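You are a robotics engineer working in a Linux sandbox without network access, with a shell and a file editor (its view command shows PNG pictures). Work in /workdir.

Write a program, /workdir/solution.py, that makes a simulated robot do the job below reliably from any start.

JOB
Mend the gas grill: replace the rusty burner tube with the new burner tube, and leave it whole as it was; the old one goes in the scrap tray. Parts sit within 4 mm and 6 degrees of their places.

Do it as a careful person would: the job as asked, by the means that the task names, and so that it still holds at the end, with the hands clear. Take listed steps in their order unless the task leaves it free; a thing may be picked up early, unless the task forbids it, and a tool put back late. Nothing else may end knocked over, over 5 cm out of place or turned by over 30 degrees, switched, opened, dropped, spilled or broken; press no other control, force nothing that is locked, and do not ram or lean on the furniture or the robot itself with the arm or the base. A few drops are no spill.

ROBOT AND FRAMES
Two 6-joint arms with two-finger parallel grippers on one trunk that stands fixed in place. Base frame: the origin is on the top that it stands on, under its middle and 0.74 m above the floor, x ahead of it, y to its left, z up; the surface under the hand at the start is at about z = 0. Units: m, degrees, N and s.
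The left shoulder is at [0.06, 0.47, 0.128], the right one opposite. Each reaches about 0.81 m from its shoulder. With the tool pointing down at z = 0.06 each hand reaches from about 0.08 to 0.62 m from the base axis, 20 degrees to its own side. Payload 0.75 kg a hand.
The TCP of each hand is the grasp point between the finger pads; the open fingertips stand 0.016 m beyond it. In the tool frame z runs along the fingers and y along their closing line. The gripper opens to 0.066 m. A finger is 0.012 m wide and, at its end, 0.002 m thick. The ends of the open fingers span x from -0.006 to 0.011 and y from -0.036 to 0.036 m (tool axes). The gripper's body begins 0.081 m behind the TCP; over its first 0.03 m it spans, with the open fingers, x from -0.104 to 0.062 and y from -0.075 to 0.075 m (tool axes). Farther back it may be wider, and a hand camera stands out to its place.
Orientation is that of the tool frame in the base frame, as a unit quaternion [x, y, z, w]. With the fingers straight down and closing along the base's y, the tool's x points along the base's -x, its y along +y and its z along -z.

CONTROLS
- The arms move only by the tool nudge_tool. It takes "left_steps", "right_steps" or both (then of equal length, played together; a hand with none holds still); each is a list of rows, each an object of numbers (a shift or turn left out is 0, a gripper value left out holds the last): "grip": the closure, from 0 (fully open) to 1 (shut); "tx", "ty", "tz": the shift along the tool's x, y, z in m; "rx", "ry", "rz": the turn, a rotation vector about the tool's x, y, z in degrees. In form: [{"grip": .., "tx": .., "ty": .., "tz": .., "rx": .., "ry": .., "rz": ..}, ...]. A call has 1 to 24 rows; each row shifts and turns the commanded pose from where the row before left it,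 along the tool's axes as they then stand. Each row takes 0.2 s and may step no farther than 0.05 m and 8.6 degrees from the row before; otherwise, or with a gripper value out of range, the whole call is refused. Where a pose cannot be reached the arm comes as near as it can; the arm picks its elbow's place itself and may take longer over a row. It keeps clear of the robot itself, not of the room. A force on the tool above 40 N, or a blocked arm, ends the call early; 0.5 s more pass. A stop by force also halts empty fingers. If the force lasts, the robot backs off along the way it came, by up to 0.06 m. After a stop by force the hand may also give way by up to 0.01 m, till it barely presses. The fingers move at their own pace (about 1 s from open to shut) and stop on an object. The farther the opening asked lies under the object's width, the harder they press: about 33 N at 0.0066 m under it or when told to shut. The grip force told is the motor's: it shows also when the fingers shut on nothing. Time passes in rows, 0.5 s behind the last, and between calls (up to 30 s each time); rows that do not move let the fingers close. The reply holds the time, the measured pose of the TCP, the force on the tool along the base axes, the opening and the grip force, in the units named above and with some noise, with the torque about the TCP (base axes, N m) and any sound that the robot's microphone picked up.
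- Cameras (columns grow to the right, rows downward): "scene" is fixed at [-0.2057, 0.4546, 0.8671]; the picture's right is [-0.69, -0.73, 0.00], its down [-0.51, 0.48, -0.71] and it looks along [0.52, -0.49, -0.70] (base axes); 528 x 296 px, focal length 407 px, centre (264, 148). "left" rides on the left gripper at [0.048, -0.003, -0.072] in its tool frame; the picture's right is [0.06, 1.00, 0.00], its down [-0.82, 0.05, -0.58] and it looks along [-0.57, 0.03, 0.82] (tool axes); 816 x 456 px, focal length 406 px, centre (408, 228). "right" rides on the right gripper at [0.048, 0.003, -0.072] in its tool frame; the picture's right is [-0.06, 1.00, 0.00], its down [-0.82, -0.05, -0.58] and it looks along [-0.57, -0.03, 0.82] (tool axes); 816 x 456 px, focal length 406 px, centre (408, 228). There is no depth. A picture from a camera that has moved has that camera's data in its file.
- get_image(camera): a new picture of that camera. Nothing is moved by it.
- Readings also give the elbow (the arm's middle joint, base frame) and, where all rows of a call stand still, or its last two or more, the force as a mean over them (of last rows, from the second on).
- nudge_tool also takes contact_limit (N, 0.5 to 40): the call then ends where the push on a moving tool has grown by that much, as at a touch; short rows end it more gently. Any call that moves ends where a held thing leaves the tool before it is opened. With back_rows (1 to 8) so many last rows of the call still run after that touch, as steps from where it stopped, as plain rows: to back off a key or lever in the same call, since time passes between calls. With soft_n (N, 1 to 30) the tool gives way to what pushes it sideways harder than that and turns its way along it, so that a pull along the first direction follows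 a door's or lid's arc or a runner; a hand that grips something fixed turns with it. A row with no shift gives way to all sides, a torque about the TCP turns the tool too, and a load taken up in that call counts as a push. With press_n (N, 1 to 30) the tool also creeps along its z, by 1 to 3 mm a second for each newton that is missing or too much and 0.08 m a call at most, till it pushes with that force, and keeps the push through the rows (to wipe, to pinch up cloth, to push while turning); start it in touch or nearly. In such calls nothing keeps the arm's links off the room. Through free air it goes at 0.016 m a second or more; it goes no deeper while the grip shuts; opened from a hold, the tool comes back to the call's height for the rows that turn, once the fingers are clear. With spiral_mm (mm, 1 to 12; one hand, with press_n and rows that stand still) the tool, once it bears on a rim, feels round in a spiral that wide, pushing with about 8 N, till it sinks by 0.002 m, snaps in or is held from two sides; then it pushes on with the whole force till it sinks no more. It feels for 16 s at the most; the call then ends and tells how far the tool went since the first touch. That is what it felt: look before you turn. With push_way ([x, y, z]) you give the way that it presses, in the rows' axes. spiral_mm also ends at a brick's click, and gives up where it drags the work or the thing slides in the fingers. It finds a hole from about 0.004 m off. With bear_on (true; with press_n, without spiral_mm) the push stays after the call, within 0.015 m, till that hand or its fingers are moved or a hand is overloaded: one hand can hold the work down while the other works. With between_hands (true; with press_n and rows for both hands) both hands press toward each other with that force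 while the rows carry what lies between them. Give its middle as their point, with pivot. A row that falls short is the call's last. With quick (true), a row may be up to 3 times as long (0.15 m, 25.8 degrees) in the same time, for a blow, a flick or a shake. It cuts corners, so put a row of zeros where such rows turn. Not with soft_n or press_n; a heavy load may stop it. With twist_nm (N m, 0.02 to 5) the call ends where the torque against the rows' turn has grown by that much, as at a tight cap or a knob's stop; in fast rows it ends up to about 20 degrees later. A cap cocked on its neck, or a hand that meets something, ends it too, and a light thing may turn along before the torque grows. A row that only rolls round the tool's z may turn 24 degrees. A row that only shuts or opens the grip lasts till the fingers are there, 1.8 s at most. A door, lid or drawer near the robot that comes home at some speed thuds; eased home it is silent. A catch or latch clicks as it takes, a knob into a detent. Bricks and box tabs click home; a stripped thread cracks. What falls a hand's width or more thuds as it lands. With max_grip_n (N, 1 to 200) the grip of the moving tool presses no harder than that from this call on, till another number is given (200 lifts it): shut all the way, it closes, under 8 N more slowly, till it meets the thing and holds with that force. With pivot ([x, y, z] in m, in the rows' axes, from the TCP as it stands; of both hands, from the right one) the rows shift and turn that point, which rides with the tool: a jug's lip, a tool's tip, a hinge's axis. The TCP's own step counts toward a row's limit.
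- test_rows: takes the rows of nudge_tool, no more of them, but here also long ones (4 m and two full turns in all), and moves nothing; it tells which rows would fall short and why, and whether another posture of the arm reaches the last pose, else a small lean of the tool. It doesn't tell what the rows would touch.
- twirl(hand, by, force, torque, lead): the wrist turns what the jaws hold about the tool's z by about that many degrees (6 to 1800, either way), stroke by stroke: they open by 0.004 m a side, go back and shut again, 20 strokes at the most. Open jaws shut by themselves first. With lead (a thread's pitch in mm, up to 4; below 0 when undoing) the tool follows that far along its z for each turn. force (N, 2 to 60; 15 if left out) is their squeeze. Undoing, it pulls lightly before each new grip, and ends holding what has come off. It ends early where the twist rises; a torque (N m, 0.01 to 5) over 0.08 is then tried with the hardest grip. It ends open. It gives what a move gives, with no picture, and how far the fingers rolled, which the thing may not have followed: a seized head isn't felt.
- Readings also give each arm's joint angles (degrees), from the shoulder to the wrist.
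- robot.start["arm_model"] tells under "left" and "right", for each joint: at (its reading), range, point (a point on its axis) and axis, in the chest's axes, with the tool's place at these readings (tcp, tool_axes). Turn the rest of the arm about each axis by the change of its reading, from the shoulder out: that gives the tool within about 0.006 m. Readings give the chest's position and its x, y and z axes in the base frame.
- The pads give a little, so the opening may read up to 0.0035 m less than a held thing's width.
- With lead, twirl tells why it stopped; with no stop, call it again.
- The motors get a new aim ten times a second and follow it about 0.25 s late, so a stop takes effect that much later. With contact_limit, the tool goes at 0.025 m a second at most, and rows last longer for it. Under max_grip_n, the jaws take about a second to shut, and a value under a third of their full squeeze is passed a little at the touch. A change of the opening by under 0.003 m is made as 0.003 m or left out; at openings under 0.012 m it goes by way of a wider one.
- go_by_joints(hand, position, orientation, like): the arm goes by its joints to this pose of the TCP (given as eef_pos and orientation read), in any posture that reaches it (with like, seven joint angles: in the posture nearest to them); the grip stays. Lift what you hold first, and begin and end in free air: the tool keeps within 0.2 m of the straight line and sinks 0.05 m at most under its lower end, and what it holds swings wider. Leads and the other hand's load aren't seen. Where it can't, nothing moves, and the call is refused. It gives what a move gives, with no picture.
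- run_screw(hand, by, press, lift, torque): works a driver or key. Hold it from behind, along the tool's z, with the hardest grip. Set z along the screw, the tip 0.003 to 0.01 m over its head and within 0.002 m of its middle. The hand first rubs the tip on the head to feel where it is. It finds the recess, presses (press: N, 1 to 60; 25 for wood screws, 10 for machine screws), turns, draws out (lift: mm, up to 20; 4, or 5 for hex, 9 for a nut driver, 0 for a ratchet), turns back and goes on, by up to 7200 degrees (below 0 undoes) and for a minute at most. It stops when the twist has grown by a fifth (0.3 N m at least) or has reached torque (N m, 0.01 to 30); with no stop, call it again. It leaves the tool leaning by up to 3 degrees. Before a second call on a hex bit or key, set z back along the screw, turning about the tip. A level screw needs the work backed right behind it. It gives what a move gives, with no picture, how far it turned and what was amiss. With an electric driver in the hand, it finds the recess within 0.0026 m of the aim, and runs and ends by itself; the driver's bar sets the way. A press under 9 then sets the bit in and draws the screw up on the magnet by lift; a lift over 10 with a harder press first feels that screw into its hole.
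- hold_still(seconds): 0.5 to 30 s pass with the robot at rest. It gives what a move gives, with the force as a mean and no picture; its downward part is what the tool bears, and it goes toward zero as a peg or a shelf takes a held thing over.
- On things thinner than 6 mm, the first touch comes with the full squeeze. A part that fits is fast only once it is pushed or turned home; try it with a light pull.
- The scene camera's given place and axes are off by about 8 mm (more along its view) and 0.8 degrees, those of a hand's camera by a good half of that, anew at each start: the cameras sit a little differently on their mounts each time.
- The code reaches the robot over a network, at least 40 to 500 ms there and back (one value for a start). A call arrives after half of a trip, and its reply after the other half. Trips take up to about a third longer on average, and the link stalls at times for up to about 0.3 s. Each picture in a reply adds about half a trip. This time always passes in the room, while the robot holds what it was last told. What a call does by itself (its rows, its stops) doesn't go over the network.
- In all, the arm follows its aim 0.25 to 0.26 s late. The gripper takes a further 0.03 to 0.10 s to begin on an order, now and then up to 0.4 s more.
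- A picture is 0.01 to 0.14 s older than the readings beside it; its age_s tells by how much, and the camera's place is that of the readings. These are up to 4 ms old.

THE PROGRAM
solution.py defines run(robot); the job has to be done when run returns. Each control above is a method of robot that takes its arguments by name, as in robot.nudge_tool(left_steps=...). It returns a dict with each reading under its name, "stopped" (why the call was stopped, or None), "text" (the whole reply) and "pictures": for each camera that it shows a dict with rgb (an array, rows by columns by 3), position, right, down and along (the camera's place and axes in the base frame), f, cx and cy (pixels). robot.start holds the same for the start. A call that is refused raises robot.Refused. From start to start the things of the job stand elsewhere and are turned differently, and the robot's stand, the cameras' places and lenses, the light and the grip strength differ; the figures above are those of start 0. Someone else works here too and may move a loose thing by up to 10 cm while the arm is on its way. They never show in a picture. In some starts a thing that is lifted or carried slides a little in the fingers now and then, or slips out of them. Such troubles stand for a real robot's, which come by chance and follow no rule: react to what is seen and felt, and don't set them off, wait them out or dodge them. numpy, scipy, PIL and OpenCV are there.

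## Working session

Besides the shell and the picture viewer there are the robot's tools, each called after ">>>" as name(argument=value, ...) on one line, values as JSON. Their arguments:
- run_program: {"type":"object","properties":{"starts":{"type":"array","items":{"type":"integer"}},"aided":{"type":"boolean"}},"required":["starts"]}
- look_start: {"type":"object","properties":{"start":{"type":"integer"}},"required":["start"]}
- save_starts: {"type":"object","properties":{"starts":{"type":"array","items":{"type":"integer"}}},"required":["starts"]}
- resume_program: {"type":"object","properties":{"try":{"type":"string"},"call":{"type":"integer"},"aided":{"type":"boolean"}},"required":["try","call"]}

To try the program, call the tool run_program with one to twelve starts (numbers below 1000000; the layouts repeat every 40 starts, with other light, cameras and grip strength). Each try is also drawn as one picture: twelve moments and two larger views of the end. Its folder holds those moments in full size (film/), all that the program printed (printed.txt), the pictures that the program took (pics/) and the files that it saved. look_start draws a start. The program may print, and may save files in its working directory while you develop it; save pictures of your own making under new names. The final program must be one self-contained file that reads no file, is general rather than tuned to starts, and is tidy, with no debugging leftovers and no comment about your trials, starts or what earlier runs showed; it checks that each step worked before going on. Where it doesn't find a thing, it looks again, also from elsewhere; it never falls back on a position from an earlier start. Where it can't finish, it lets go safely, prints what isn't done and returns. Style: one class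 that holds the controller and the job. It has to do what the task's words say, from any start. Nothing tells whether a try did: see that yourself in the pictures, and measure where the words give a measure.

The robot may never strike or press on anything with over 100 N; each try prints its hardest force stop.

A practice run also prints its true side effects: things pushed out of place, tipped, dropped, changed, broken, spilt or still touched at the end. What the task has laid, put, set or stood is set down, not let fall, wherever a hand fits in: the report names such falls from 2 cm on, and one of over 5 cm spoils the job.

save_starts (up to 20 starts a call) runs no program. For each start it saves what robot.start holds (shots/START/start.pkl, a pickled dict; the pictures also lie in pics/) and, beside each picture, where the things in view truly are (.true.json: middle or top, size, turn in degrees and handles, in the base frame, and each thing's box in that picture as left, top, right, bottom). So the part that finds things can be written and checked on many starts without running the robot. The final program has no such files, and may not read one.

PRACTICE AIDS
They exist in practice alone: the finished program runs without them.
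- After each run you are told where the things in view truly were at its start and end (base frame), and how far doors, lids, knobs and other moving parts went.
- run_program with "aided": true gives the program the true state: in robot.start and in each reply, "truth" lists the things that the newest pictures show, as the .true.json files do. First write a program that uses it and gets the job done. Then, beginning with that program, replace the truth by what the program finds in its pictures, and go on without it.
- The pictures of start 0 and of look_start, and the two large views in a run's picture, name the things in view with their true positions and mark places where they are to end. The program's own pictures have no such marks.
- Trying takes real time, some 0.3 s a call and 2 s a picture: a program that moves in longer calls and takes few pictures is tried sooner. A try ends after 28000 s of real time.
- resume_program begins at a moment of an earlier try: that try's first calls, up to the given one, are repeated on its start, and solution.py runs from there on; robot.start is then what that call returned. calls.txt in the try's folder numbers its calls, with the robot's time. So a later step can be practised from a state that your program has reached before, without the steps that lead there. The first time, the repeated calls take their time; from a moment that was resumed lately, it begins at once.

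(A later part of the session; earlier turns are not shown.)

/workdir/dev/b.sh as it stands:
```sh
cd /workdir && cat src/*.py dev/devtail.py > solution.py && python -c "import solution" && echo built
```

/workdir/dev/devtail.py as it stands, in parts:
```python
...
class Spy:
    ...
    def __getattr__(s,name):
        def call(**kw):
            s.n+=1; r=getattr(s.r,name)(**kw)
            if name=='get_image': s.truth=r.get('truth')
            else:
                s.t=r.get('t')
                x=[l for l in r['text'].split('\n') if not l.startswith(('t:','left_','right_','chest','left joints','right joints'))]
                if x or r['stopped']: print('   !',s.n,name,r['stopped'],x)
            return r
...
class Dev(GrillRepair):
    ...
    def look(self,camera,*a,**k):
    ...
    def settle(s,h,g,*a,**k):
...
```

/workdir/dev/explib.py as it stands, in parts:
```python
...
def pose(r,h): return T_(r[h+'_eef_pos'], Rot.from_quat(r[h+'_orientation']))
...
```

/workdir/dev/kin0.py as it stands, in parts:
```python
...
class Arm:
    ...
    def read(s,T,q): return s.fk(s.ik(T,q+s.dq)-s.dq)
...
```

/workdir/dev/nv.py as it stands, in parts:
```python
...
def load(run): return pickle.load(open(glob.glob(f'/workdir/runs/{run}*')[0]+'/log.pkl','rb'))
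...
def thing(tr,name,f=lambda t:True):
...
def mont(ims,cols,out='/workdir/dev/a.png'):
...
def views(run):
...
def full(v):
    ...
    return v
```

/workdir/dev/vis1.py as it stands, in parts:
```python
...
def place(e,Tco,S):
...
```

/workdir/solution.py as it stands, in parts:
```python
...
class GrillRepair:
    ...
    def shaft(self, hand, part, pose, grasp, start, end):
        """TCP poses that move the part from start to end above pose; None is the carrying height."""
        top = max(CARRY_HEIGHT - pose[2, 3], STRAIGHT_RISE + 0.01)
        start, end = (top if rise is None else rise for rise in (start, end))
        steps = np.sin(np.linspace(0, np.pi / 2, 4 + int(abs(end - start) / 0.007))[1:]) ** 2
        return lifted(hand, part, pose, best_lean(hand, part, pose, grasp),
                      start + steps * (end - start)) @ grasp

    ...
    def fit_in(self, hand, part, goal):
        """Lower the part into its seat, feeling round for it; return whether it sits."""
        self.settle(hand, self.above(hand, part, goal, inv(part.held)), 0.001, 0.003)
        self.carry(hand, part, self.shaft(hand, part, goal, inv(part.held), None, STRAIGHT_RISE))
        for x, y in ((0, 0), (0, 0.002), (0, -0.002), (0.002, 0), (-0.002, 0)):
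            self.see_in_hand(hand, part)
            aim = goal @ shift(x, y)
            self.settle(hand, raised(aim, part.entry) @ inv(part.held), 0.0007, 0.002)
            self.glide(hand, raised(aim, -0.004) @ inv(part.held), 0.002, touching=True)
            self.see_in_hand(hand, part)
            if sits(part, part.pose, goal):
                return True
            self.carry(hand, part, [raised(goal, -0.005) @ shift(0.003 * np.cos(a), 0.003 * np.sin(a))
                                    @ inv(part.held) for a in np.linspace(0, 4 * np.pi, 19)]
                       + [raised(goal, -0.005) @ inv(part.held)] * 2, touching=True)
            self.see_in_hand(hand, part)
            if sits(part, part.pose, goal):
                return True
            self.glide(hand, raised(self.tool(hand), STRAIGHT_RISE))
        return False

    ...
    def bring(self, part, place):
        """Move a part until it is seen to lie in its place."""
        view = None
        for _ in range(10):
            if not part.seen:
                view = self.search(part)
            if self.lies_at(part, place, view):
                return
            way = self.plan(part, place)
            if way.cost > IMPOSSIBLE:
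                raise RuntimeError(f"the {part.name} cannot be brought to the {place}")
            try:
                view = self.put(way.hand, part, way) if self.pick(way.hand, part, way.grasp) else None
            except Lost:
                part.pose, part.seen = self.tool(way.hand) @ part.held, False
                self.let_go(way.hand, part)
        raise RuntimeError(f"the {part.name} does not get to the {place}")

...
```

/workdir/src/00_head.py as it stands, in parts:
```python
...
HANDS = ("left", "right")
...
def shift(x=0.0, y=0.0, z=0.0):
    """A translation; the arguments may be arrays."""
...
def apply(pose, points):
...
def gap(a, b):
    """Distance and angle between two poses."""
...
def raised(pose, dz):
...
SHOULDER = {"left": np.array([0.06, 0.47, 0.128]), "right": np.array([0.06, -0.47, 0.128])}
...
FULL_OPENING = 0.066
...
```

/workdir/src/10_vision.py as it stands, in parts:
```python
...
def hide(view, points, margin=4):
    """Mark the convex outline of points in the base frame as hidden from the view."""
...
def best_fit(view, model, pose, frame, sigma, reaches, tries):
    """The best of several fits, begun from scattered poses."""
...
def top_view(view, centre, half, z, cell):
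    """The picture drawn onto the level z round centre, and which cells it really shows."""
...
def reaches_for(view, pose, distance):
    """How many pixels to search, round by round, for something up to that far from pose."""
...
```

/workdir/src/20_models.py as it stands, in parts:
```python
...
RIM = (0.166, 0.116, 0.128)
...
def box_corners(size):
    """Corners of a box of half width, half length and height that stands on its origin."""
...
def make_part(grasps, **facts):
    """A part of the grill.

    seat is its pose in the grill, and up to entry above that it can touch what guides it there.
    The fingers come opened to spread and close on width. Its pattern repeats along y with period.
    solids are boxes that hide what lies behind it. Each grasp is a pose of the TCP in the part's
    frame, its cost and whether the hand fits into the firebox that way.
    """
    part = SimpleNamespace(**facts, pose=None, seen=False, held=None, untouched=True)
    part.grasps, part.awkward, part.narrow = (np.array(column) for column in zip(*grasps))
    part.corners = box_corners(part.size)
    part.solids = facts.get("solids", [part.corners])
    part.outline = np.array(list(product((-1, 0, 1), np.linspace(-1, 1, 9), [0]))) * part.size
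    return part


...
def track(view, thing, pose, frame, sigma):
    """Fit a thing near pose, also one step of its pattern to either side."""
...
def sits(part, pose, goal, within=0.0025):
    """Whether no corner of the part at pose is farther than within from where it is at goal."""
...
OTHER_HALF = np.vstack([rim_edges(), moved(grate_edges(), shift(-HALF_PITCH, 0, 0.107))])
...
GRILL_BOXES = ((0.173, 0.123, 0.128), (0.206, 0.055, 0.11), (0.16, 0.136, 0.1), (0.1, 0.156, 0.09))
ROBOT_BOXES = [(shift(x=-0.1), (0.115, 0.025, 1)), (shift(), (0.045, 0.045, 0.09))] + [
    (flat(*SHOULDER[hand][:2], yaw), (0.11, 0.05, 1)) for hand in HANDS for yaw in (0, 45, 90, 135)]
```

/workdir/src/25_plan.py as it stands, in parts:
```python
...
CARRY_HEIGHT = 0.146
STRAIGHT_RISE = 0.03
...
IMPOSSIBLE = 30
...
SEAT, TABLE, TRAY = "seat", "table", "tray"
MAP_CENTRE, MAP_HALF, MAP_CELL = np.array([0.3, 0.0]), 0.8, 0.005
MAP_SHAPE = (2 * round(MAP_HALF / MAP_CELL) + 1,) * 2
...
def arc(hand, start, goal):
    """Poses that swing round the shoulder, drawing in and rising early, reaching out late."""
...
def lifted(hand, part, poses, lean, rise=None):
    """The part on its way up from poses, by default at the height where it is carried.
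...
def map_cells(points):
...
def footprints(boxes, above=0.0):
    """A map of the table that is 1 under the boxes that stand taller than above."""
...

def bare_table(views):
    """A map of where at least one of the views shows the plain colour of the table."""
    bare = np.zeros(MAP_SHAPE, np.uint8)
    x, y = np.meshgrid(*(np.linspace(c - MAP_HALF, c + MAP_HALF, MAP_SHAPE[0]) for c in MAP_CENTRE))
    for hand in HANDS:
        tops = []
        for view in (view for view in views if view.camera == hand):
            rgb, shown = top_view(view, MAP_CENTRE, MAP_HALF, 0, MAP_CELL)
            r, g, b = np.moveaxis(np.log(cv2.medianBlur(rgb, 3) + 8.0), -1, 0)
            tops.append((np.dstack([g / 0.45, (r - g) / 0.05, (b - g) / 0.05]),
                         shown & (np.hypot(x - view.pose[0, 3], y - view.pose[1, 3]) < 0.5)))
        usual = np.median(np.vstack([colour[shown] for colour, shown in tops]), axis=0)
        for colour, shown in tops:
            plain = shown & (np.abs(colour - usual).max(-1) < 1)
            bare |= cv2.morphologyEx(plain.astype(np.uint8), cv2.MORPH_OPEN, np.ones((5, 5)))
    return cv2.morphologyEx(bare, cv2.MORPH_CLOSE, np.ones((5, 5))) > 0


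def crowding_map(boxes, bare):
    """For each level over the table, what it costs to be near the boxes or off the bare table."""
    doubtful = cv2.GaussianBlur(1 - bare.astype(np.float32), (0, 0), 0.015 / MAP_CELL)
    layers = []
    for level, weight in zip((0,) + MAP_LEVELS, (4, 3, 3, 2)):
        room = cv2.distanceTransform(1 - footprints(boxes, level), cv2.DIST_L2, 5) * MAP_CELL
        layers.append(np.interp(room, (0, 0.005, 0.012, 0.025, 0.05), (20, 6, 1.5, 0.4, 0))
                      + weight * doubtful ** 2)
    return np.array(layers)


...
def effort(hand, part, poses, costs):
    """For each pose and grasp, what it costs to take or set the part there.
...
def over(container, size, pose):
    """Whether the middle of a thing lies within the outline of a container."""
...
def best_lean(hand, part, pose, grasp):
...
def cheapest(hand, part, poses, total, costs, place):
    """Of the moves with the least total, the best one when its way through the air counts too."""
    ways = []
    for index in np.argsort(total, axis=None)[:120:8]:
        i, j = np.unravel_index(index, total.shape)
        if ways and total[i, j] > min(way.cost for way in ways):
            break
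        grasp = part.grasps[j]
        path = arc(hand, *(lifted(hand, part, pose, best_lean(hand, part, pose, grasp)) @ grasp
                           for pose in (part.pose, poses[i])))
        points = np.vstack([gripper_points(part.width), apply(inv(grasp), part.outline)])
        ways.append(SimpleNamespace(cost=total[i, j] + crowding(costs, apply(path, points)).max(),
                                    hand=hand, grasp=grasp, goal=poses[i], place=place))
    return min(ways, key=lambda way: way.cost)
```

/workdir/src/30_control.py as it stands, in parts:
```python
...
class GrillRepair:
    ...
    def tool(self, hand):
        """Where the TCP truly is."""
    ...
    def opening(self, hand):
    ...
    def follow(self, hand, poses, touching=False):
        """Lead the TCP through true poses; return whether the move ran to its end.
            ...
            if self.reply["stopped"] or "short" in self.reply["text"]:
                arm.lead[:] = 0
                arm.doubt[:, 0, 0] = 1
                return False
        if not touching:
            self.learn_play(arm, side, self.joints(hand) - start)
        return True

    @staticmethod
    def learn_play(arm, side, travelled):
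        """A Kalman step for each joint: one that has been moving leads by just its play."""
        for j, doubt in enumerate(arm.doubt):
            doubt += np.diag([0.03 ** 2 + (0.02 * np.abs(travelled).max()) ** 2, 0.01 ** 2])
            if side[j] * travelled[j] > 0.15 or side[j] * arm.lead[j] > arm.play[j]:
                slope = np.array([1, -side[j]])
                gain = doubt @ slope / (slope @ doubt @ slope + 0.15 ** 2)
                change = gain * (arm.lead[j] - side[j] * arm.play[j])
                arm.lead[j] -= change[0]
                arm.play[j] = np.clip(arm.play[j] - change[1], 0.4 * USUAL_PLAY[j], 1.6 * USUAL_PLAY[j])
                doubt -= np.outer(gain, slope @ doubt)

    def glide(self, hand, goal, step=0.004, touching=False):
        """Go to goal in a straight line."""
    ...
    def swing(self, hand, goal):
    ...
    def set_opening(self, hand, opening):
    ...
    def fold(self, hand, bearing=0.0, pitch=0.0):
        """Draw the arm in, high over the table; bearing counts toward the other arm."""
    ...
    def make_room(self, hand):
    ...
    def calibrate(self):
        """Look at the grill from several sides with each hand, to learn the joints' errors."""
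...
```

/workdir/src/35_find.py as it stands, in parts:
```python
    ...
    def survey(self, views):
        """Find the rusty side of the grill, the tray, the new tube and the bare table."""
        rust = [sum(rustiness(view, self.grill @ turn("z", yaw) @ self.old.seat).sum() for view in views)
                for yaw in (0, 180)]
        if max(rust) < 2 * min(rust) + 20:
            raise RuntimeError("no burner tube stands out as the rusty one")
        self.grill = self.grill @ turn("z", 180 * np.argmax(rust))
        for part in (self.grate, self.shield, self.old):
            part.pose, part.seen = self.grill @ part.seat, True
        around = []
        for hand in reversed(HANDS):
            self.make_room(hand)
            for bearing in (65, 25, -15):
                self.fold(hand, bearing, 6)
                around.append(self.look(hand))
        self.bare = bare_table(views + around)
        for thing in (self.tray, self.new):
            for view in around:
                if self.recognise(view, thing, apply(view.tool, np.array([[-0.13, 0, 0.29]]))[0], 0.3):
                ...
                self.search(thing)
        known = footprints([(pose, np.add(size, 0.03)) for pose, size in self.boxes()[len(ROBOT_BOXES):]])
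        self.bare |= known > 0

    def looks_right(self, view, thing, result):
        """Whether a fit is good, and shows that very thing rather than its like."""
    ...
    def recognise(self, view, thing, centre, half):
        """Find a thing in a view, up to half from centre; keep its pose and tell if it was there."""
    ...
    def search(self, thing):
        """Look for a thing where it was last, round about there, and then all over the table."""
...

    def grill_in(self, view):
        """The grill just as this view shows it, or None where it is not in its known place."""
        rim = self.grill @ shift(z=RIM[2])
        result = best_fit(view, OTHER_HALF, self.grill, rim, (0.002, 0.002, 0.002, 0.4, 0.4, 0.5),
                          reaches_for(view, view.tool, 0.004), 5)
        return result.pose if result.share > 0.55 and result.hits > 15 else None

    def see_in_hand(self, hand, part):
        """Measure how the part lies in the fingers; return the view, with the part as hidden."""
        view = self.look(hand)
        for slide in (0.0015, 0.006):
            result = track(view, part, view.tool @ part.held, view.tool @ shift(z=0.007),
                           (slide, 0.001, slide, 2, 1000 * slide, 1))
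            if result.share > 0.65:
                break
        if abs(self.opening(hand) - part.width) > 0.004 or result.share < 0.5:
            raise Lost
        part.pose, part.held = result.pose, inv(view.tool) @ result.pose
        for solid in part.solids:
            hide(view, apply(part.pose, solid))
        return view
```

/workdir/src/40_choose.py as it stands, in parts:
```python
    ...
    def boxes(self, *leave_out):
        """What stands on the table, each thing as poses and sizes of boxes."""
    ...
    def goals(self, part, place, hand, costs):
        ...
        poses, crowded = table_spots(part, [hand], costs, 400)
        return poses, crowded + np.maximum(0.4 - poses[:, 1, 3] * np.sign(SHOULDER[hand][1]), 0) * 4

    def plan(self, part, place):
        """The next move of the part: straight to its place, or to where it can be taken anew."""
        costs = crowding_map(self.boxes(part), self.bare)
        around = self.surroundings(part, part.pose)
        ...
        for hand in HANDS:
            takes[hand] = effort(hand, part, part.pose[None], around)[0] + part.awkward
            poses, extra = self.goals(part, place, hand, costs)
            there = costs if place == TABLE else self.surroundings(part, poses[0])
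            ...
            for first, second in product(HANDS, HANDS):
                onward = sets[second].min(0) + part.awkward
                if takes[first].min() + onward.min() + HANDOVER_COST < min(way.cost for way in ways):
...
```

View /workdir/dev/a.png

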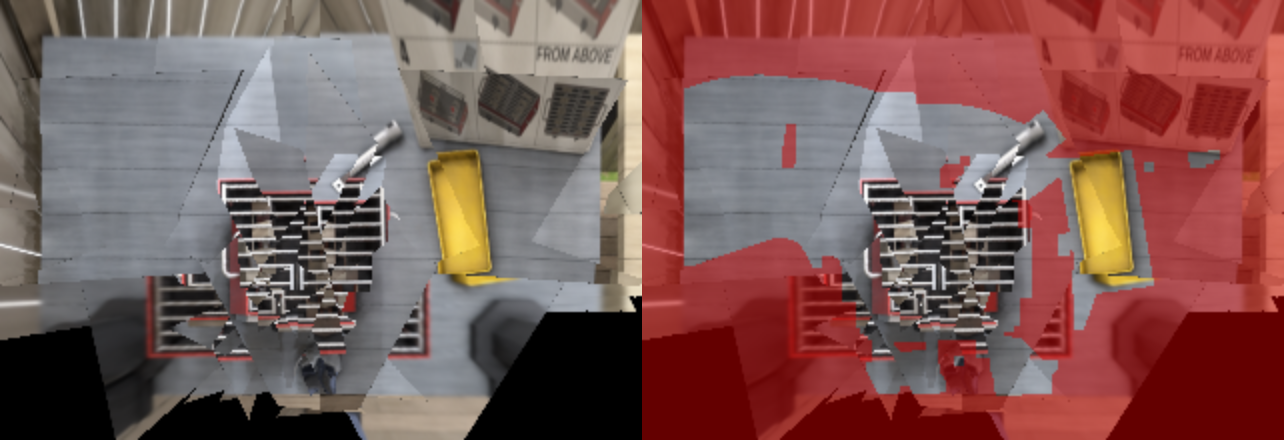

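```bash
cd /workdir && python - <<'E'
p='src/25_plan.py'; s=open(p).read()
a=s.index('def bare_table'); b=s.index('def crowding_map')
s=s[:a]+'''def bare_table(views, boxes):
    """A map of the table between the boxes, and beyond them where a view shows its plain colour."""
    between = np.zeros(MAP_SHAPE, np.uint8)
    corners = [apply(pose, box_corners(np.add(size, 0.02))) for pose, size in boxes]
    cv2.fillConvexPoly(between, cv2.convexHull(map_cells(np.vstack(corners))), 1)
    x, y = np.meshgrid(*(np.linspace(c - MAP_HALF, c + MAP_HALF, MAP_SHAPE[0]) for c in MAP_CENTRE))
    bare, square = between.copy(), np.ones((5, 5))
    for view in views:
        for points in corners[len(ROBOT_BOXES):]:
            hide(view, points)
        rgb, shown = top_view(view, MAP_CENTRE, MAP_HALF, 0, MAP_CELL)
        r, g, b = np.moveaxis(np.log(cv2.medianBlur(rgb, 3) + 8.0), -1, 0)
        colour = np.dstack([g / 0.45, (r - g) / 0.05, (b - g) / 0.05])
        shown &= np.hypot(x - view.pose[0, 3], y - view.pose[1, 3]) < 0.5
        surely = shown & ((between > 0) | (np.hypot(x - view.pose[0, 3], y - view.pose[1, 3]) < 0.2))
        if surely.sum() > 200:
            plain = shown & (np.abs(colour - np.median(colour[surely], axis=0)).max(-1) < 1)
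            bare |= cv2.morphologyEx(plain.astype(np.uint8), cv2.MORPH_OPEN, square)
    return cv2.morphologyEx(bare, cv2.MORPH_CLOSE, square) > 0


'''+s[b:]
s=s.replace("hand=hand, grasp=grasp, goal=poses[i], place=place))","hand=hand, index=j, grasp=grasp, goal=poses[i], place=place))")
open(p,'w').write(s)

p='src/20_models.py'; s=open(p).read()
s=s.replace("part = SimpleNamespace(**facts, pose=None, seen=False, held=None, untouched=True)",
"part = SimpleNamespace(**facts, pose=None, seen=False, held=None, untouched=True, sighting=None)")
s=s.replace("    part.corners = box_corners(part.size)\n","    part.shunned = {hand: np.zeros(len(grasps)) for hand in HANDS}\n    part.corners = box_corners(part.size)\n")
open(p,'w').write(s)

p='src/35_find.py'; s=open(p).read()
s=s.replace("        self.bare = bare_table(views + around)\n","")
s=s.replace('''        known = footprints([(pose, np.add(size, 0.03)) for pose, size in self.boxes()[len(ROBOT_BOXES):]])
        self.bare |= known > 0
''','''        self.bare = bare_table(views + around, self.boxes())
''')
a=s.index('    def grill_in')
s=s[:a]+'''    def grill_in(self, view):
        """The grill just as this view shows it, or None where too little of it shows in its place."""
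        rim = self.grill @ shift(z=RIM[2])
        result = best_fit(view, OTHER_HALF, self.grill, rim, (0.002, 0.002, 0.002, 0.4, 0.4, 0.5),
                          reaches_for(view, view.tool, 0.004), 5)
        return result.pose if result.share > 0.55 and result.hits > 30 else None

    def drift(self, part, view):
        """How the grill seems shifted in this view against the one that the part's seat was seen in."""
        grill = None if view is None or part.sighting is None else self.grill_in(view)
        return np.eye(4) if grill is None else grill @ inv(self.grill @ part.sighting)

    def see_in_hand(self, hand, part):
        """Measure how the part lies in the fingers; return the view, with the part as hidden."""
        view = self.look(hand)
        part.pose = view.tool @ part.held
        for slide in (0.0015, 0.006):
            result = track(view, part, part.pose, view.tool @ shift(z=0.007),
                           (slide, 0.001, slide, 2, 1000 * slide, 1))
            if result.share > 0.6:
                part.pose, part.held = result.pose, inv(view.tool) @ result.pose
                break
        for solid in part.solids:
            hide(view, apply(part.pose, solid))
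        return view
'''
open(p,'w').write(s)

p='src/40_choose.py'; s=open(p).read()
s=s.replace('''        return poses, crowded + np.maximum(0.4 - poses[:, 1, 3] * np.sign(SHOULDER[hand][1]), 0) * 4
''','''        x, y = (poses[:, :2, 3] - SHOULDER[hand][:2]).T
        return poses, crowded + 4 * np.maximum(np.abs(y) - 0.05, 0) + 3 * np.maximum(x - 0.3, 0)
''')
s=s.replace('''    def plan(self, part, place):
        """The next move of the part: straight to its place, or to where it can be taken anew."""
''','''    def plan(self, part, place, holding=None):
        """The next move of the part: straight to its place, or to where it can be taken anew.

        holding is the way whose grasp a hand has on the part already.
        """
''')
s=s.replace('''            takes[hand] = effort(hand, part, part.pose[None], around)[0] + part.awkward
''','''            takes[hand] = effort(hand, part, part.pose[None], around)[0] + part.awkward + part.shunned[hand]
            if holding:
                takes[hand] = 1000.0 * ((np.arange(len(part.grasps)) != holding.index) | (hand != holding.hand))
''')
s=s.replace("onward = sets[second].min(0) + part.awkward","onward = sets[second].min(0) + part.awkward + part.shunned[second]")
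s+='''
    @staticmethod
    def shun(part, way):
        """Make a grasp that has failed, and those like it, dearer for that hand."""
        part.shunned[way.hand] += [2.0 * (gap(grasp, way.grasp)[1] < 10) for grasp in part.grasps]
'''
open(p,'w').write(s)
E
cat > src/45_job.py <<'E'

    # ------------------------------------------------------------ taking and setting down

    def shaft(self, hand, part, pose, grasp, start, end):
        """TCP poses that move the part from start to end above pose; None is the carrying height."""
        top = max(CARRY_HEIGHT - pose[2, 3], STRAIGHT_RISE + 0.01)
        start, end = (top if rise is None else rise for rise in (start, end))
        steps = np.sin(np.linspace(0, np.pi / 2, 4 + int(abs(end - start) / 0.007))[1:]) ** 2
        return lifted(hand, part, pose, best_lean(hand, part, pose, grasp),
                      start + steps * (end - start)) @ grasp

    def above(self, hand, part, pose, grasp):
        return self.shaft(hand, part, pose, grasp, None, None)[-1]

    def withdraw(self, hand, part):
        """Open the fingers just clear of the part and draw them up."""
        self.set_opening(hand, part.spread)
        part.held = None
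        self.follow(hand, self.shaft(hand, part, part.pose, inv(part.pose) @ self.tool(hand), 0, None))
        self.set_opening(hand, FULL_OPENING)

    def still_there(self, view, thing):
        """Find a thing anew; return whether it is about where it was."""
        before = thing.pose
        return (self.recognise(view, thing, before[:3, 3], 0.12)
                and np.less(gap(before, thing.pose), (0.015, 8)).all())

    def grip(self, hand, part, grasp):
        """From above the part, bring the fingers round it and shut them; return whether they hold it."""
        self.set_opening(hand, part.spread)
        if not self.follow(hand, self.shaft(hand, part, part.pose, grasp, None, STRAIGHT_RISE)):
            return False
        view = self.look(hand)
        result = track(view, part, part.pose, part.pose, (0.002, 0.002, 0.002, 0.7, 1, 0.7))
        if not self.looks_right(view, part, result) or gap(part.pose, result.pose)[0] > 0.012:
            return False
        part.pose = result.pose
        if not (self.settle(hand, raised(part.pose, STRAIGHT_RISE - 0.005) @ grasp, 0.0015, 0.004)
                and self.settle(hand, part.pose @ grasp, 0.001, 0.0012)
                and gap(self.tool(hand), part.pose @ grasp)[0] < 0.004):
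            return False
        part.held = inv(self.tool(hand)) @ part.pose
        self.set_opening(hand, 0)
        return abs(self.opening(hand) - part.width) < 0.004

    def pick(self, part, way):
        """Take the part up to the carrying height; return whether that worked."""
        hand = way.hand
        self.make_room(hand)
        self.swing(hand, self.above(hand, part, part.pose, way.grasp))
        if not self.still_there(self.look(hand), part):
            return False
        if not self.grip(hand, part, way.grasp):
            self.shun(part, way)
            self.withdraw(hand, part)
            return False
        lying = part.pose
        self.see_in_hand(hand, part)
        self.carry(hand, part, self.shaft(hand, part, part.pose, inv(part.held), 0, None))
        self.settle(hand, self.above(hand, part, lying, inv(part.held)), 0.003, 0.003)
        view = self.see_in_hand(hand, part)
        if part.untouched and over(self.grill, RIM, lying):
            self.note_seat(part, lying, view)
        part.untouched = False
        return True

    def note_seat(self, part, lying, view):
        """Keep just where a part lay, and where the grill seemed to be from above it."""
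        grill = self.grill_in(view)
        for user in (self.old, self.new) if part is self.old else (part,):
            user.seat = inv(self.grill) @ lying
            user.sighting = None if grill is None else inv(self.grill) @ grill

    def carry(self, hand, part, poses, touching=False):
        arrived = self.follow(hand, poses, touching)
        if self.opening(hand) < 0.3 * part.width:
            raise Lost
        return arrived

    def set_down(self, hand, part, goal):
        """Lower the part onto the table or into the tray; return whether it got there."""
        self.carry(hand, part, self.shaft(hand, part, goal, inv(part.held), None, 0.015))
        self.see_in_hand(hand, part)
        self.glide(hand, raised(goal, -0.007) @ inv(part.held), 0.003, touching=True)
        part.pose = self.tool(hand) @ part.held
        return part.pose[2, 3] < goal[2, 3] + 0.012

    def fit_in(self, hand, part, goal):
        """Lower the part into its seat, feeling round for it; return whether it sits."""
        self.settle(hand, self.above(hand, part, goal, inv(part.held)), 0.001, 0.003)
        self.carry(hand, part, self.shaft(hand, part, goal, inv(part.held), None, STRAIGHT_RISE))
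        for x, y in ((0, 0), (0, 0.002), (0, -0.002), (0.002, 0), (-0.002, 0)):
            self.see_in_hand(hand, part)
            aim = goal @ shift(x, y)
            if not self.settle(hand, raised(aim, part.entry) @ inv(part.held), 0.0007, 0.002):
                return False
            self.glide(hand, raised(aim, -0.004) @ inv(part.held), 0.002, touching=True)
            self.see_in_hand(hand, part)
            if sits(part, part.pose, goal):
                return True
            self.carry(hand, part, [raised(goal, -0.005) @ shift(0.003 * np.cos(a), 0.003 * np.sin(a))
                                    @ inv(part.held) for a in np.linspace(0, 4 * np.pi, 19)]
                       + [raised(goal, -0.005) @ inv(part.held)] * 2, touching=True)
            self.see_in_hand(hand, part)
            if sits(part, part.pose, goal):
                return True
            self.glide(hand, raised(self.tool(hand), STRAIGHT_RISE))
        return False

    def put(self, part, way, tries=4):
        """Carry the held part to the way's goal and leave it there, or else on the table."""
        hand = way.hand
        for _ in range(tries):
            self.carry(hand, part, arc(hand, self.tool(hand), self.above(hand, part, way.goal, inv(part.held))))
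            view = self.see_in_hand(hand, part)
            if way.place == TRAY and not self.still_there(view, self.tray):
                way = self.plan(part, TRAY if self.tray.seen else TABLE, way)
            elif (self.fit_in(hand, part, self.drift(part, view) @ way.goal) if way.place == SEAT
                  else self.set_down(hand, part, way.goal)):
                self.withdraw(hand, part)
                return
            else:
                self.shun(part, way)
                self.bare &= footprints([(way.goal, part.size)] * (way.place == TABLE)) == 0
                part.pose = self.tool(hand) @ part.held
                self.carry(hand, part, self.shaft(hand, part, part.pose, inv(part.held), 0, None))
                way = self.plan(part, TABLE, way)
        raise RuntimeError(f"the {part.name} cannot be set down")

    # ------------------------------------------------------------ the job

    def lies_at(self, part, place, view):
        if place == SEAT:
            return sits(part, part.pose, self.drift(part, view) @ self.grill @ part.seat, 0.0035)
        if place == TRAY:
            return all(over(self.tray.pose, self.tray.size, shift(*corner))
                       for corner in apply(part.pose, part.corners)) and part.pose[2, 3] < 0.012
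        return part.pose[2, 3] < 0.02 and not over(self.grill, RIM, part.pose)

    def bring(self, part, place):
        """Move a part until it is seen to lie in its place."""
        view = None
        for _ in range(10):
            if not self.tray.seen:
                self.search(self.tray)
            if not part.seen:
                view = self.search(part)
            if self.lies_at(part, place, view):
                return
            way, view = self.plan(part, place), None
            if way.cost > IMPOSSIBLE:
                raise RuntimeError(f"the {part.name} cannot be brought to the {place}")
            try:
                if self.pick(part, way):
                    self.put(part, way)
                    view = self.look(way.hand)
                    self.recognise(view, part, part.pose[:3, 3], 0.12)
                    if over(self.tray.pose, self.tray.size, part.pose):
                        self.recognise(view, self.tray, part.pose[:3, 3], 0.12)
            except Lost:
                part.pose, part.seen = self.tool(way.hand) @ part.held, False
                self.withdraw(way.hand, part)
        raise RuntimeError(f"the {part.name} does not get to the {place}")

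    def mend(self):
        for hand in HANDS:
            self.fold(hand)
        self.survey(self.calibrate())
        self.bring(self.grate, TABLE)
        self.bring(self.shield, TABLE)
        self.bring(self.old, TRAY if self.plan(self.old, TRAY).cost < 7 else TABLE)
        self.bring(self.new, SEAT)
        self.bring(self.old, TRAY)
        self.bring(self.shield, SEAT)
        self.bring(self.grate, SEAT)
        for hand in HANDS:
            self.fold(hand)
E
cat > dev/bm2.py <<'E'
from nv import *
ims=[]
for run in sys.argv[1:]:
    d=glob.glob(f'/workdir/runs/{run}*')[0]; s=pickle.load(open(d+'/state.pkl','rb')); V=views(run)
    acc=np.zeros(MAP_SHAPE+(3,),np.uint8); best=np.full(MAP_SHAPE,9.)
    x, y = np.meshgrid(*(np.linspace(c - MAP_HALF, c + MAP_HALF, MAP_SHAPE[0]) for c in MAP_CENTRE)); W=[]
    for v in V[3:17]:
        if v.cam not in HANDS: continue
        full(v); W.append(v); rgb,sh=top_view(v,MAP_CENTRE,MAP_HALF,0,MAP_CELL); dd=np.hypot(x-v.pose[0,3],y-v.pose[1,3]); m=sh&(dd<best); acc[m]=rgb[m]; best[m]=dd[m]
    bare=bare_table(W,ROBOT_BOXES+[(s['grill'],b) for b in GRILL_BOXES]+[(s['tray'],(0.06,0.14,0.028)),(s['new'],(0.014,0.11,0.026))])
    b=acc.copy(); b[~bare]=b[~bare]//2+np.array([100,0,0],np.uint8)
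    for im in (acc,b): ims.append(cv2.resize(np.ascontiguousarray(im.transpose(1,0,2)[::-1,::-1][40:260]),None,fx=1.2,fy=1.2))
mont(ims,4)
E
bash dev/b.sh && cd dev && python bm2.py 014
```

```text
built
```

>>> run_program(starts=[3], aided=true)

```text
start 3: the program ran to its end; ended at 903 s after 428 calls; force stops 1, the hardest at 46 N; side effects: none; picture: runs/016_start3/film.png
truly, at the start (base frame, m): gas grill middle [0.227, 0.067, 0.064], turned -89.0 degrees; burner tube middle [0.248, 0.151, 0.058], turned -89.0 degrees; heat shield middle [0.244, 0.151, 0.088], turned -89.0 degrees; grill grate middle [0.244, 0.151, 0.116], turned -89.0 degrees; burner tube middle [0.505, -0.117, 0.013], turned 39.0 degrees; heat shield middle [0.247, -0.017, 0.088], turned -89.0 degrees; grill grate middle [0.247, -0.017, 0.116], turned -89.0 degrees; rusty burner tube middle [0.251, -0.017, 0.058], turned -89.0 degrees; scrap tray top [0.351, -0.357, 0.004], turned 99.0 degrees; scrap tray middle [0.351, -0.357, 0.014], turned 99.0 degrees
truly, at the end (base frame, m): gas grill middle [0.227, 0.067, 0.064], turned -89.0 degrees; burner tube middle [0.248, 0.151, 0.058], turned -89.0 degrees; heat shield middle [0.244, 0.151, 0.088], turned -89.0 degrees; grill grate middle [0.244, 0.151, 0.116], turned -89.0 degrees; burner tube middle [0.505, -0.117, 0.013], turned 39.0 degrees; heat shield middle [0.38, -0.506, 0.013], turned -90.0 degrees; grill grate middle [0.441, 0.549, 0.009], turned 45.0 degrees; rusty burner tube middle [0.364, -0.219, 0.013], turned 105.0 degrees; scrap tray top [0.351, -0.357, 0.004], turned 99.0 degrees; scrap tray middle [0.351, -0.357, 0.014], turned 99.0 degrees; leaflet middle [0.624, -0.461,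 0.133], turned -91.0 degrees
ps so far: 1, the hardest at 46 N']
   ! 411 nudge_tool None ['stops so far: 1, the hardest at 46 N']
[411 v101]   settle 1 [-0.5  1.  -0.4] 0.32
[412 v102]  in hand 0.92/164 op 0.0207 slide [-0.  -0.2 -0.  -0.2  0.1  0. ] at (0.365 -0.217 0.145 yaw 105 tilt 0.3) F [ 1.   1.6 -3.1] TRUE err [-3.6 -0.  -0.5] yaw 0 tilt 0
   ! 413 hold_still None ['stops so far: 1, the hardest at 46 N']
   ! 414 nudge_tool None ['stops so far: 1, the hardest at 46 N']
[415 v103]  in hand 0.93/162 op 0.0204 slide [ 0.   0.1  0.1  0.1 -0.   0. ] at (0.348 -0.358 0.147 yaw 99 tilt 0.7) F [ 1.   0.4 -0.9] TRUE err [-2.6  0.1 -1.1] yaw -1 tilt 1
[415 v103] recognise scrap tray False 0.93/162 0.86/17   
[415 v103] PLAN rusty tube table -> table right 1.2 (-90 p7 r0 y-0) (0.360 -0.220 0.000 yaw 105 tilt 0.0)
   ! 416 hold_still None ['stops so far: 1, the hardest at 46 N']
   ! 417 nudge_tool None ['stops so far: 1, the hardest at 46 N']
[418 v104]  in hand 0.94/165 op 0.0204 slide [-0.1 -0.  -0.   0.1  0.2 -0. ] at (0.366 -0.221 0.145 yaw 105 tilt 0.6) F [-2.2 -1.4 -3.1] TRUE err [-4.  -0.5 -0.6] yaw -0 tilt 0
   ! 419 hold_still None ['stops so far: 1, the hardest at 46 N']
   ! 420 nudge_tool None ['stops so far: 1, the hardest at 46 N']
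[421 v105]  in hand 0.93/163 op 0.0204 slide [ 0.1  0.1  0.1  0.1 -0.2 -0. ] at (0.360 -0.219 0.016 yaw 105 tilt 0.3) F [0.9 0.4 0.3] TRUE err [-2.8  0.5 -0.1] yaw -1 tilt 0
   ! 422 hold_still None ['stops so far: 1, the hardest at 46 N']
   ! 423 nudge_tool None ['stops so far: 1, the hardest at 46 N']
   ! 424 nudge_tool None ['stops so far: 1, the hardest at 46 N']
   ! 425 nudge_tool None ['stops so far: 1, the hardest at 46 N']
   ! 426 nudge_tool None ['stops so far: 1, the hardest at 46 N']
   ! 427 nudge_tool None ['stops so far: 1, the hardest at 46 N']
[428 v106] recognise rusty tube True 0.94/132 (0.361 -0.219 -0.001 yaw 105 tilt 0.4) [ 0.4  0.2  0.3  0.2 -0.   0.1] TRUE err [-3.3  0.4 -1.4] yaw -0 tilt 0
Traceback (most recent call last):
  File "solution.py", line 1390, in run
    try: x.mend(); print('DONE')
         ~~~~~~^^
  File "solution.py", line 1314, in mend
    self.bring(self.old, TRAY if self.plan(self.old, TRAY).cost < 7 else TABLE)
    ~~~~~~~~~~^^^^^^^^^^^^^^^^^^^^^^^^^^^^^^^^^^^^^^^^^^^^^^^^^^^^^^^^^^^^^^^^^
  File "solution.py", line 1306, in bring
    raise RuntimeError(f"the {part.name} does not get to the {place}")
RuntimeError: the rusty tube does not get to the tray
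calls 428 views 107 t 902.1 real 713 cpu 74
```

```bash
cd /workdir && grep -v "None \['stops so far" runs/016_start3/printed.txt | cut -c1-240 | head -90; sed -i "s/'left joints','right joints'/'left joints','right joints','stops so far'/" dev/devtail.py
```

```text
[38 v10] calibrated [0.7 0.7 0.8 0.3 1.1 0.9 0.7 0.8] (0.241 0.066 0.000 yaw -89 tilt 0.0)
[57 v16] recognise scrap tray False 0.63/57   
[57 v16] recognise scrap tray True 0.95/60 (0.347 -0.357 0.002 yaw 99 tilt 0.3)  TRUE err [-4.4 -0.1  2.5] yaw 0 tilt 0
[57 v16] recognise new tube False 0.63/57 0.42/83   
[57 v16] recognise new tube False 0.95/60 0.22/60   
[57 v16] recognise new tube False 0.25/49   
[57 v16] recognise new tube False 0.44/88   
[57 v16] recognise new tube False 0.37/90   
[57 v16] recognise new tube False 0.29/78   
[61 v17] recognise new tube True 0.95/188 (0.501 -0.116 0.000 yaw 39 tilt 0.1)  TRUE err [-4.1  0.6  0. ] yaw -0 tilt 0
[61 v17] lies_at grate table False
[61 v17] PLAN grate table -> table left 2.5 (-0 p16 r0 y0) (0.435 0.545 0.000 yaw 45 tilt 0.0)
[66 v18] recognise grate True 0.85/109 (0.240 -0.016 0.108 yaw -89 tilt 0.5) [-1.3 -1.6  0.9 -0.1 -0.5 -0. ] TRUE err [-6.6  0.7  0.9] yaw -0 tilt 0
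[73 v19]   settle 4 [-1.   0.4 -1.1] 0.39
[75 v19]   settle 2 [0.9 0.  1.1] 0.22
[77 v20]  in hand 0.78/74 op 0.0484 slide [ 0.3  1.1  0.2 -0.2  0.3  0. ] at [-1.6 -2.4  1.1 -0.2 -0.4 -0.1] F [0.  0.6 6.4] TRUE err [-6.3  1.   1.1] yaw -0 tilt 0
[80 v20]   settle 1 [-0.4 -0.1 -2.1] 0.49
[81 v21]  in hand 0.76/73 op 0.0484 slide [ 0.8  0.1 -0.1  0.3 -0.2  0.1] at [-1.7 -4.  39.2  0.1 -0.3  0.1] F [ 1.3 -2.1 -5.6] TRUE err [-6.   1.   1.2] yaw 0 tilt 0
[81 v21]  grill 0.76/73 0.97/20 None
[85 v22]  in hand 0.44/43 op 0.0484 slide [-0.  0.  0.  0. -0.  0.] at (0.430 0.544 0.135 yaw 45 tilt 2.8) F [-2.7  0.  -5.3] TRUE err [-3.  -2.4 -0. ] yaw 0 tilt 3
[88 v23]  in hand 0.50/45 op 0.0484 slide [-0.  0.  0.  0. -0.  0.] at (0.437 0.545 0.013 yaw 45 tilt 0.2) F [ 0.7  0.8 -1.7] TRUE err [-3.3 -2.7 -0.8] yaw 0 tilt 0
[95 v24] recognise grate True 0.87/114 (0.439 0.547 -0.000 yaw 45 tilt 0.8) [1.5 1.1 1.3 0.5 1.  0.2] TRUE err [-2.4 -1.9 -0.2] yaw 0 tilt 0
[95 v24] lies_at grate table True
[95 v24] lies_at heat shield table False
[95 v24] PLAN heat shield table -> table right 1.5 (+90 p7 r0 y-1) (0.375 -0.505 0.000 yaw -90 tilt 0.0)
[100 v25] recognise heat shield True 0.88/108 (0.241 -0.018 0.076 yaw -89 tilt 0.2) [ 0.1 -0.6  0.6 -0.1  0.1 -0.1] TRUE err [-5.5 -0.8  0.6] yaw -0 tilt 0
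[105 v26]   settle 2 [-0.3 -0.7 -0.5] 0.39
[108 v26]   settle 3 [-0.1  0.6 -0. ] 0.20
[110 v27]  in hand 0.88/118 op 0.0557 slide [-0.8 -0.1  0.2 -0.   0.   0. ] at [-0.3 -0.1  0.1  0.  -0.   0.1] F [-0.4 -2.7  0.5] TRUE err [-4.  -1.4  0.1] yaw 0 tilt 0
[114 v27]   settle 2 [ 0.4 -0.  -1.3] 0.18
[115 v28]  in hand 0.89/120 op 0.0557 slide [ 0.  -0.2  0.1 -0.3  0.1  0. ] at [ 0.3  0.  69.8 -0.1 -0.1  0. ] F [ 2.5  5.5 -0.7] TRUE err [-4.9 -0.9 -0.2] yaw -0 tilt 0
[115 v28]  grill 0.89/120 0.81/28 None
[119 v29]  in hand 0.85/114 op 0.0557 slide [-0.   0.1 -0.2  0.1 -0.1 -0. ] at (0.373 -0.503 0.140 yaw -90 tilt 2.3) F [ 0.1  0.8 -2.3] TRUE err [-2.3  0.3 -0.8] yaw -0 tilt 2
[122 v30]  in hand 0.85/115 op 0.0557 slide [ 0.  -0.1  0.1 -0.1  0.1  0. ] at (0.375 -0.504 0.014 yaw -90 tilt 0.7) F [ 0.7 -0.3  0.4] TRUE err [-2.  -0.4 -0.6] yaw 0 tilt 1
[128 v31] recognise heat shield True 0.82/86 (0.378 -0.505 0.000 yaw -90 tilt 0.1) [-0.3 -0.   1.3 -0.8  0.2  0.2] TRUE err [-2.   0.7  0.4] yaw 0 tilt 0
[128 v31] lies_at heat shield table True
[128 v31] PLAN rusty tube tray -> tray right 0.2 (+90 p7 r0 y0) (0.347 -0.357 0.006 yaw -81 tilt 0.3)
[128 v31] lies_at rusty tube tray False
[128 v31] PLAN rusty tube tray -> tray right 0.2 (+90 p7 r0 y0) (0.347 -0.357 0.006 yaw -81 tilt 0.3)
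[132 v32] recognise rusty tube True 0.86/141 (0.245 -0.018 0.046 yaw -89 tilt 0.6) [ 0.  -0.6 -0.  -0.5  0.5 -0.1] TRUE err [-5.4 -0.7  0.9] yaw -0 tilt 0
[137 v33]   settle 2 [0.2 0.1 0.9] 0.12
[140 v33]   settle 3 [0.3 0.8 1.1] 0.06
[142 v34]  in hand 0.78/137 op 0.0210 slide [-0.8 -0.6  0.  -0.3 -0.4 -0.1] at [-0.9  0.1 -0.7 -0.1  0.  -0.2] F [0.9 1.4 0.4] TRUE err [-4.8 -0.7  0.3] yaw -0 tilt 0
[145 v34]   settle 1 [-0.3  0.7 -1.3] 0.38
[146 v35]  in hand 0.75/132 op 0.0210 slide [ 0.1 -0.   0.   0.  -0.4 -0. ] at [-0.2 -4.5 98.3  0.1 -0.4  0. ] F [ 1.6  5.4 -0.4] TRUE err [-4.5 -1.4  0.3] yaw -0 tilt 0
[146 v35]  grill 0.75/132 0.70/26 None
[150 v36]  in hand 0.81/143 op 0.0210 slide [-0.1  0.6 -0.5  0.4  0.3  0. ] at (0.342 -0.357 0.147 yaw -80 tilt 2.1) F [ 0.8  1.5 -0.4] TRUE err [-2.8  0.2 -0.6] yaw -0 tilt 2
[150 v36] recognise scrap tray False 0.81/143 0.93/19   
[150 v36] PLAN rusty tube table -> table right 1.2 (+90 p7 r0 y0) (0.360 -0.220 0.000 yaw -75 tilt 0.0)
[153 v37]  in hand 0.80/141 op 0.0210 slide [ 0.1  0.  -0.  -0.  -0.2  0. ] at (0.358 -0.222 0.142 yaw -75 tilt 1.0) F [-2.6 -1.  -2.5] TRUE err [-3.7 -0.1 -0.4] yaw -0 tilt 1
[156 v38]  in hand 0.79/139 op 0.0210 slide [-0.  -0.   0.  -0.   0.1  0. ] at (0.361 -0.220 0.016 yaw -75 tilt 0.1) F [ 0.1 -0.4 -0.1] TRUE err [-3.6  0.3 -0.2] yaw 0 tilt 0
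[162 v39] recognise rusty tube True 0.93/141 (0.361 -0.219 -0.001 yaw -75 tilt 0.3) [ 0.1 -0.5  0.1 -1.  -0.   0.1] TRUE err [-3.8  0.4 -0.5] yaw 0 tilt 0
[165 v40] recognise scrap tray True 0.96/70 (0.346 -0.358 0.002 yaw 99 tilt 0.4) [-0.8  1.2 -0.1 -0.3  0.6 -0.1] TRUE err [-5.5 -1.   2.4] yaw 0 tilt 0
[165 v40] lies_at rusty tube tray False
[165 v40] PLAN rusty tube tray -> tray right 0.4 (+90 p0 r0 y0) (0.346 -0.358 0.006 yaw -81 tilt 0.4)
[168 v41] recognise rusty tube True 0.92/160 (0.361 -0.219 0.000 yaw -75 tilt 0.4) [-0.  -0.2  0.8 -0.2 -0.3 -0. ] TRUE err [-3.9  0.4  0.3] yaw 0 tilt 0
[173 v42]   settle 2 [ 1.  -0.4 -0.3] 0.38
[175 v42]   settle 2 [0.7 0.1 0.8] 0.24
[177 v43]  in hand 0.87/153 op 0.0210 slide [-0.1 -0.2  0.4  0.1  0.   0. ] at (0.361 -0.219 -0.000 yaw -75 tilt 0.1) F [-2.  -0.3  0.8] TRUE err [-3.8  0.4 -0.2] yaw 0 tilt 0
[180 v43]   settle 1 [0.1 0.1 0.1] 0.13
[181 v44]  in hand 0.86/151 op 0.0210 slide [ 0.1  0.3 -0.3  0.3 -0.1 -0. ] at (0.358 -0.220 0.146 yaw -75 tilt 0.4) F [ 0.8  0.9 -2.9] TRUE err [-4.   0.2 -0.4] yaw 0 tilt 0
[184 v45]  in hand 0.86/151 op 0.0210 slide [-0.  -0.   0.   0.   0.1  0. ] at (0.341 -0.358 0.148 yaw -81 tilt 0.5) F [ 2.6  1.2 -1.4] TRUE err [-2.6 -0.3 -0.9] yaw 0 tilt 0
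[184 v45] recognise scrap tray False 0.86/151 0.89/18   
[184 v45] PLAN rusty tube table -> table right 1.3 (+90 p0 r0 y0) (0.225 -0.235 0.000 yaw -90 tilt 0.0)
[187 v46]  in hand 0.85/150 op 0.0210 slide [ 0.  0. -0.  0. -0. -0.] at (0.221 -0.236 0.147 yaw -90 tilt 0.4) F [0.7 1.3 0. ] TRUE err [-3.7 -0.9 -0.2] yaw -0 tilt 0
[190 v47]  in hand 0.87/153 op 0.0210 slide [ 0.  -0.1  0.1 -0.  -0.2 -0. ] at (0.226 -0.236 0.014 yaw -90 tilt 0.4) F [-0.7  0.  -0.3] TRUE err [-3.7 -0.7 -0.7] yaw -0 tilt 0
[196 v48] recognise rusty tube True 0.91/159 (0.225 -0.236 -0.000 yaw -90 tilt 0.6) [ 0.3 -0.9  0.4 -0.8 -0.1  0.1] TRUE err [-3.9 -1.  -0.4] yaw -0 tilt 0
[199 v49] recognise scrap tray True 0.96/70 (0.345 -0.358 0.003 yaw 99 tilt 0.5) [ 0.2  0.2  0.4 -0.1  0.1 -0. ] TRUE err [-5.8 -0.8  2.8] yaw 0 tilt 0
[199 v49] lies_at rusty tube tray False
[199 v49] PLAN rusty tube tray -> tray right 0.5 (+90 p0 r0 y0) (0.345 -0.358 0.007 yaw -81 tilt 0.5)
[202 v50] recognise rusty tube True 0.92/160 (0.225 -0.236 -0.000 yaw -90 tilt 0.4) [-0.4  0.2  0.3  0.1  0.3 -0. ] TRUE err [-3.7 -0.6 -0.1] yaw -0 tilt 0
[208 v51]   settle 3 [1.1 0.2 0.7] 0.25
[209 v51]   settle 1 [-0.3  0.1  0.6] 0.26
[211 v52]  in hand 0.88/156 op 0.0210 slide [-0.1  1.4  1.   0.2 -0.1 -0.1] at (0.226 -0.236 -0.000 yaw -90 tilt 0.3) F [-0.2  0.9  5.8] TRUE err [-3.3 -0.6 -0.2] yaw -0 tilt 0
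[214 v52]   settle 1 [-0.2 -0.2 -0. ] 0.49
[215 v53]  in hand 0.88/157 op 0.0210 slide [-0.1  0.1 -0.1  0.1  0.2  0. ] at (0.222 -0.236 0.145 yaw -90 tilt 0.4) F [-0.6 -2.2 -2.9] TRUE err [-3.4 -0.9 -0.6] yaw 0 tilt 0
[218 v54]  in hand 0.88/157 op 0.0210 slide [-0.   0.1 -0.1  0.2  0.2  0. ] at (0.342 -0.357 0.145 yaw -81 tilt 0.2) F [-2.3 -0.5 -1.5] TRUE err [-2.9  0.1 -1. ] yaw 0 tilt 0
[218 v54] recognise scrap tray False 0.88/157 0.83/17   
[218 v54] PLAN rusty tube table -> table right 1.3 (+90 p0 r0 y0) (0.225 -0.235 0.000 yaw -90 tilt 0.0)
[221 v55]  in hand 0.88/158 op 0.0210 slide [ 0.  -0.1  0.1 -0.2 -0.2 -0. ] at (0.221 -0.236 0.148 yaw -90 tilt 0.3) F [ 0.7  2.3 -1.5] TRUE err [-3.5 -0.7 -1. ] yaw 0 tilt 0
[224 v56]  in hand 0.89/157 op 0.0210 slide [ 0.  -0.1  0.1 -0.1 -0.1  0. ] at (0.228 -0.235 0.014 yaw -90 tilt 0.5) F [ 0.3 -0.2 -0.2] TRUE err [-3.5 -1.2 -0.5] yaw -0 tilt 1
   ! 227 nudge_tool stopped in row 1 (right hand): the force on the tool passed its limit at 46 N (the readings are from after the stop); the commanded pose is now the measured one ['stops so far: 1, the hardest at 46 N', 'stopped in row 1 
[231 v57] recognise rusty tube True 0.92/161 (0.225 -0.238 -0.000 yaw -90 tilt 0.5) [ 3.  -0.7  3.  -0.4 -0.7 -0.1] TRUE err [-3.6 -0.4 -0.5] yaw -0 tilt 0
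[234 v58] recognise scrap tray True 0.96/70 (0.345 -0.358 0.003 yaw 99 tilt 0.9) [-0.2  0.7  0.1 -0.1  0.3 -0. ] TRUE err [-6.5 -1.   2.9] yaw 0 tilt 0
[234 v58] lies_at rusty tube tray False
[234 v58] PLAN rusty tube tray -> tray right 0.5 (+90 p0 r0 y0) (0.345 -0.358 0.007 yaw -81 tilt 0.9)
[237 v59] recognise rusty tube True 0.93/160 (0.225 -0.237 -0.000 yaw -90 tilt 0.5) [-0.2 -0.2  0.4 -0.2  0.3 -0. ] TRUE err [-3.7 -0.3 -0.1] yaw -0 tilt 0
[242 v60]   settle 2 [0.6 0.5 0.2] 0.22
[243 v60]   settle 1 [0.4 0.  1. ] 0.16
[245 v61]  in hand 0.88/155 op 0.0210 slide [-0.  -0.2  1.  -0.1 -0.3 -0.1] at (0.226 -0.238 -0.000 yaw -90 tilt 0.4) F [-1.   1.5  3.8] TRUE err [-3.4 -0.6 -0.3] yaw -0 tilt 0
```

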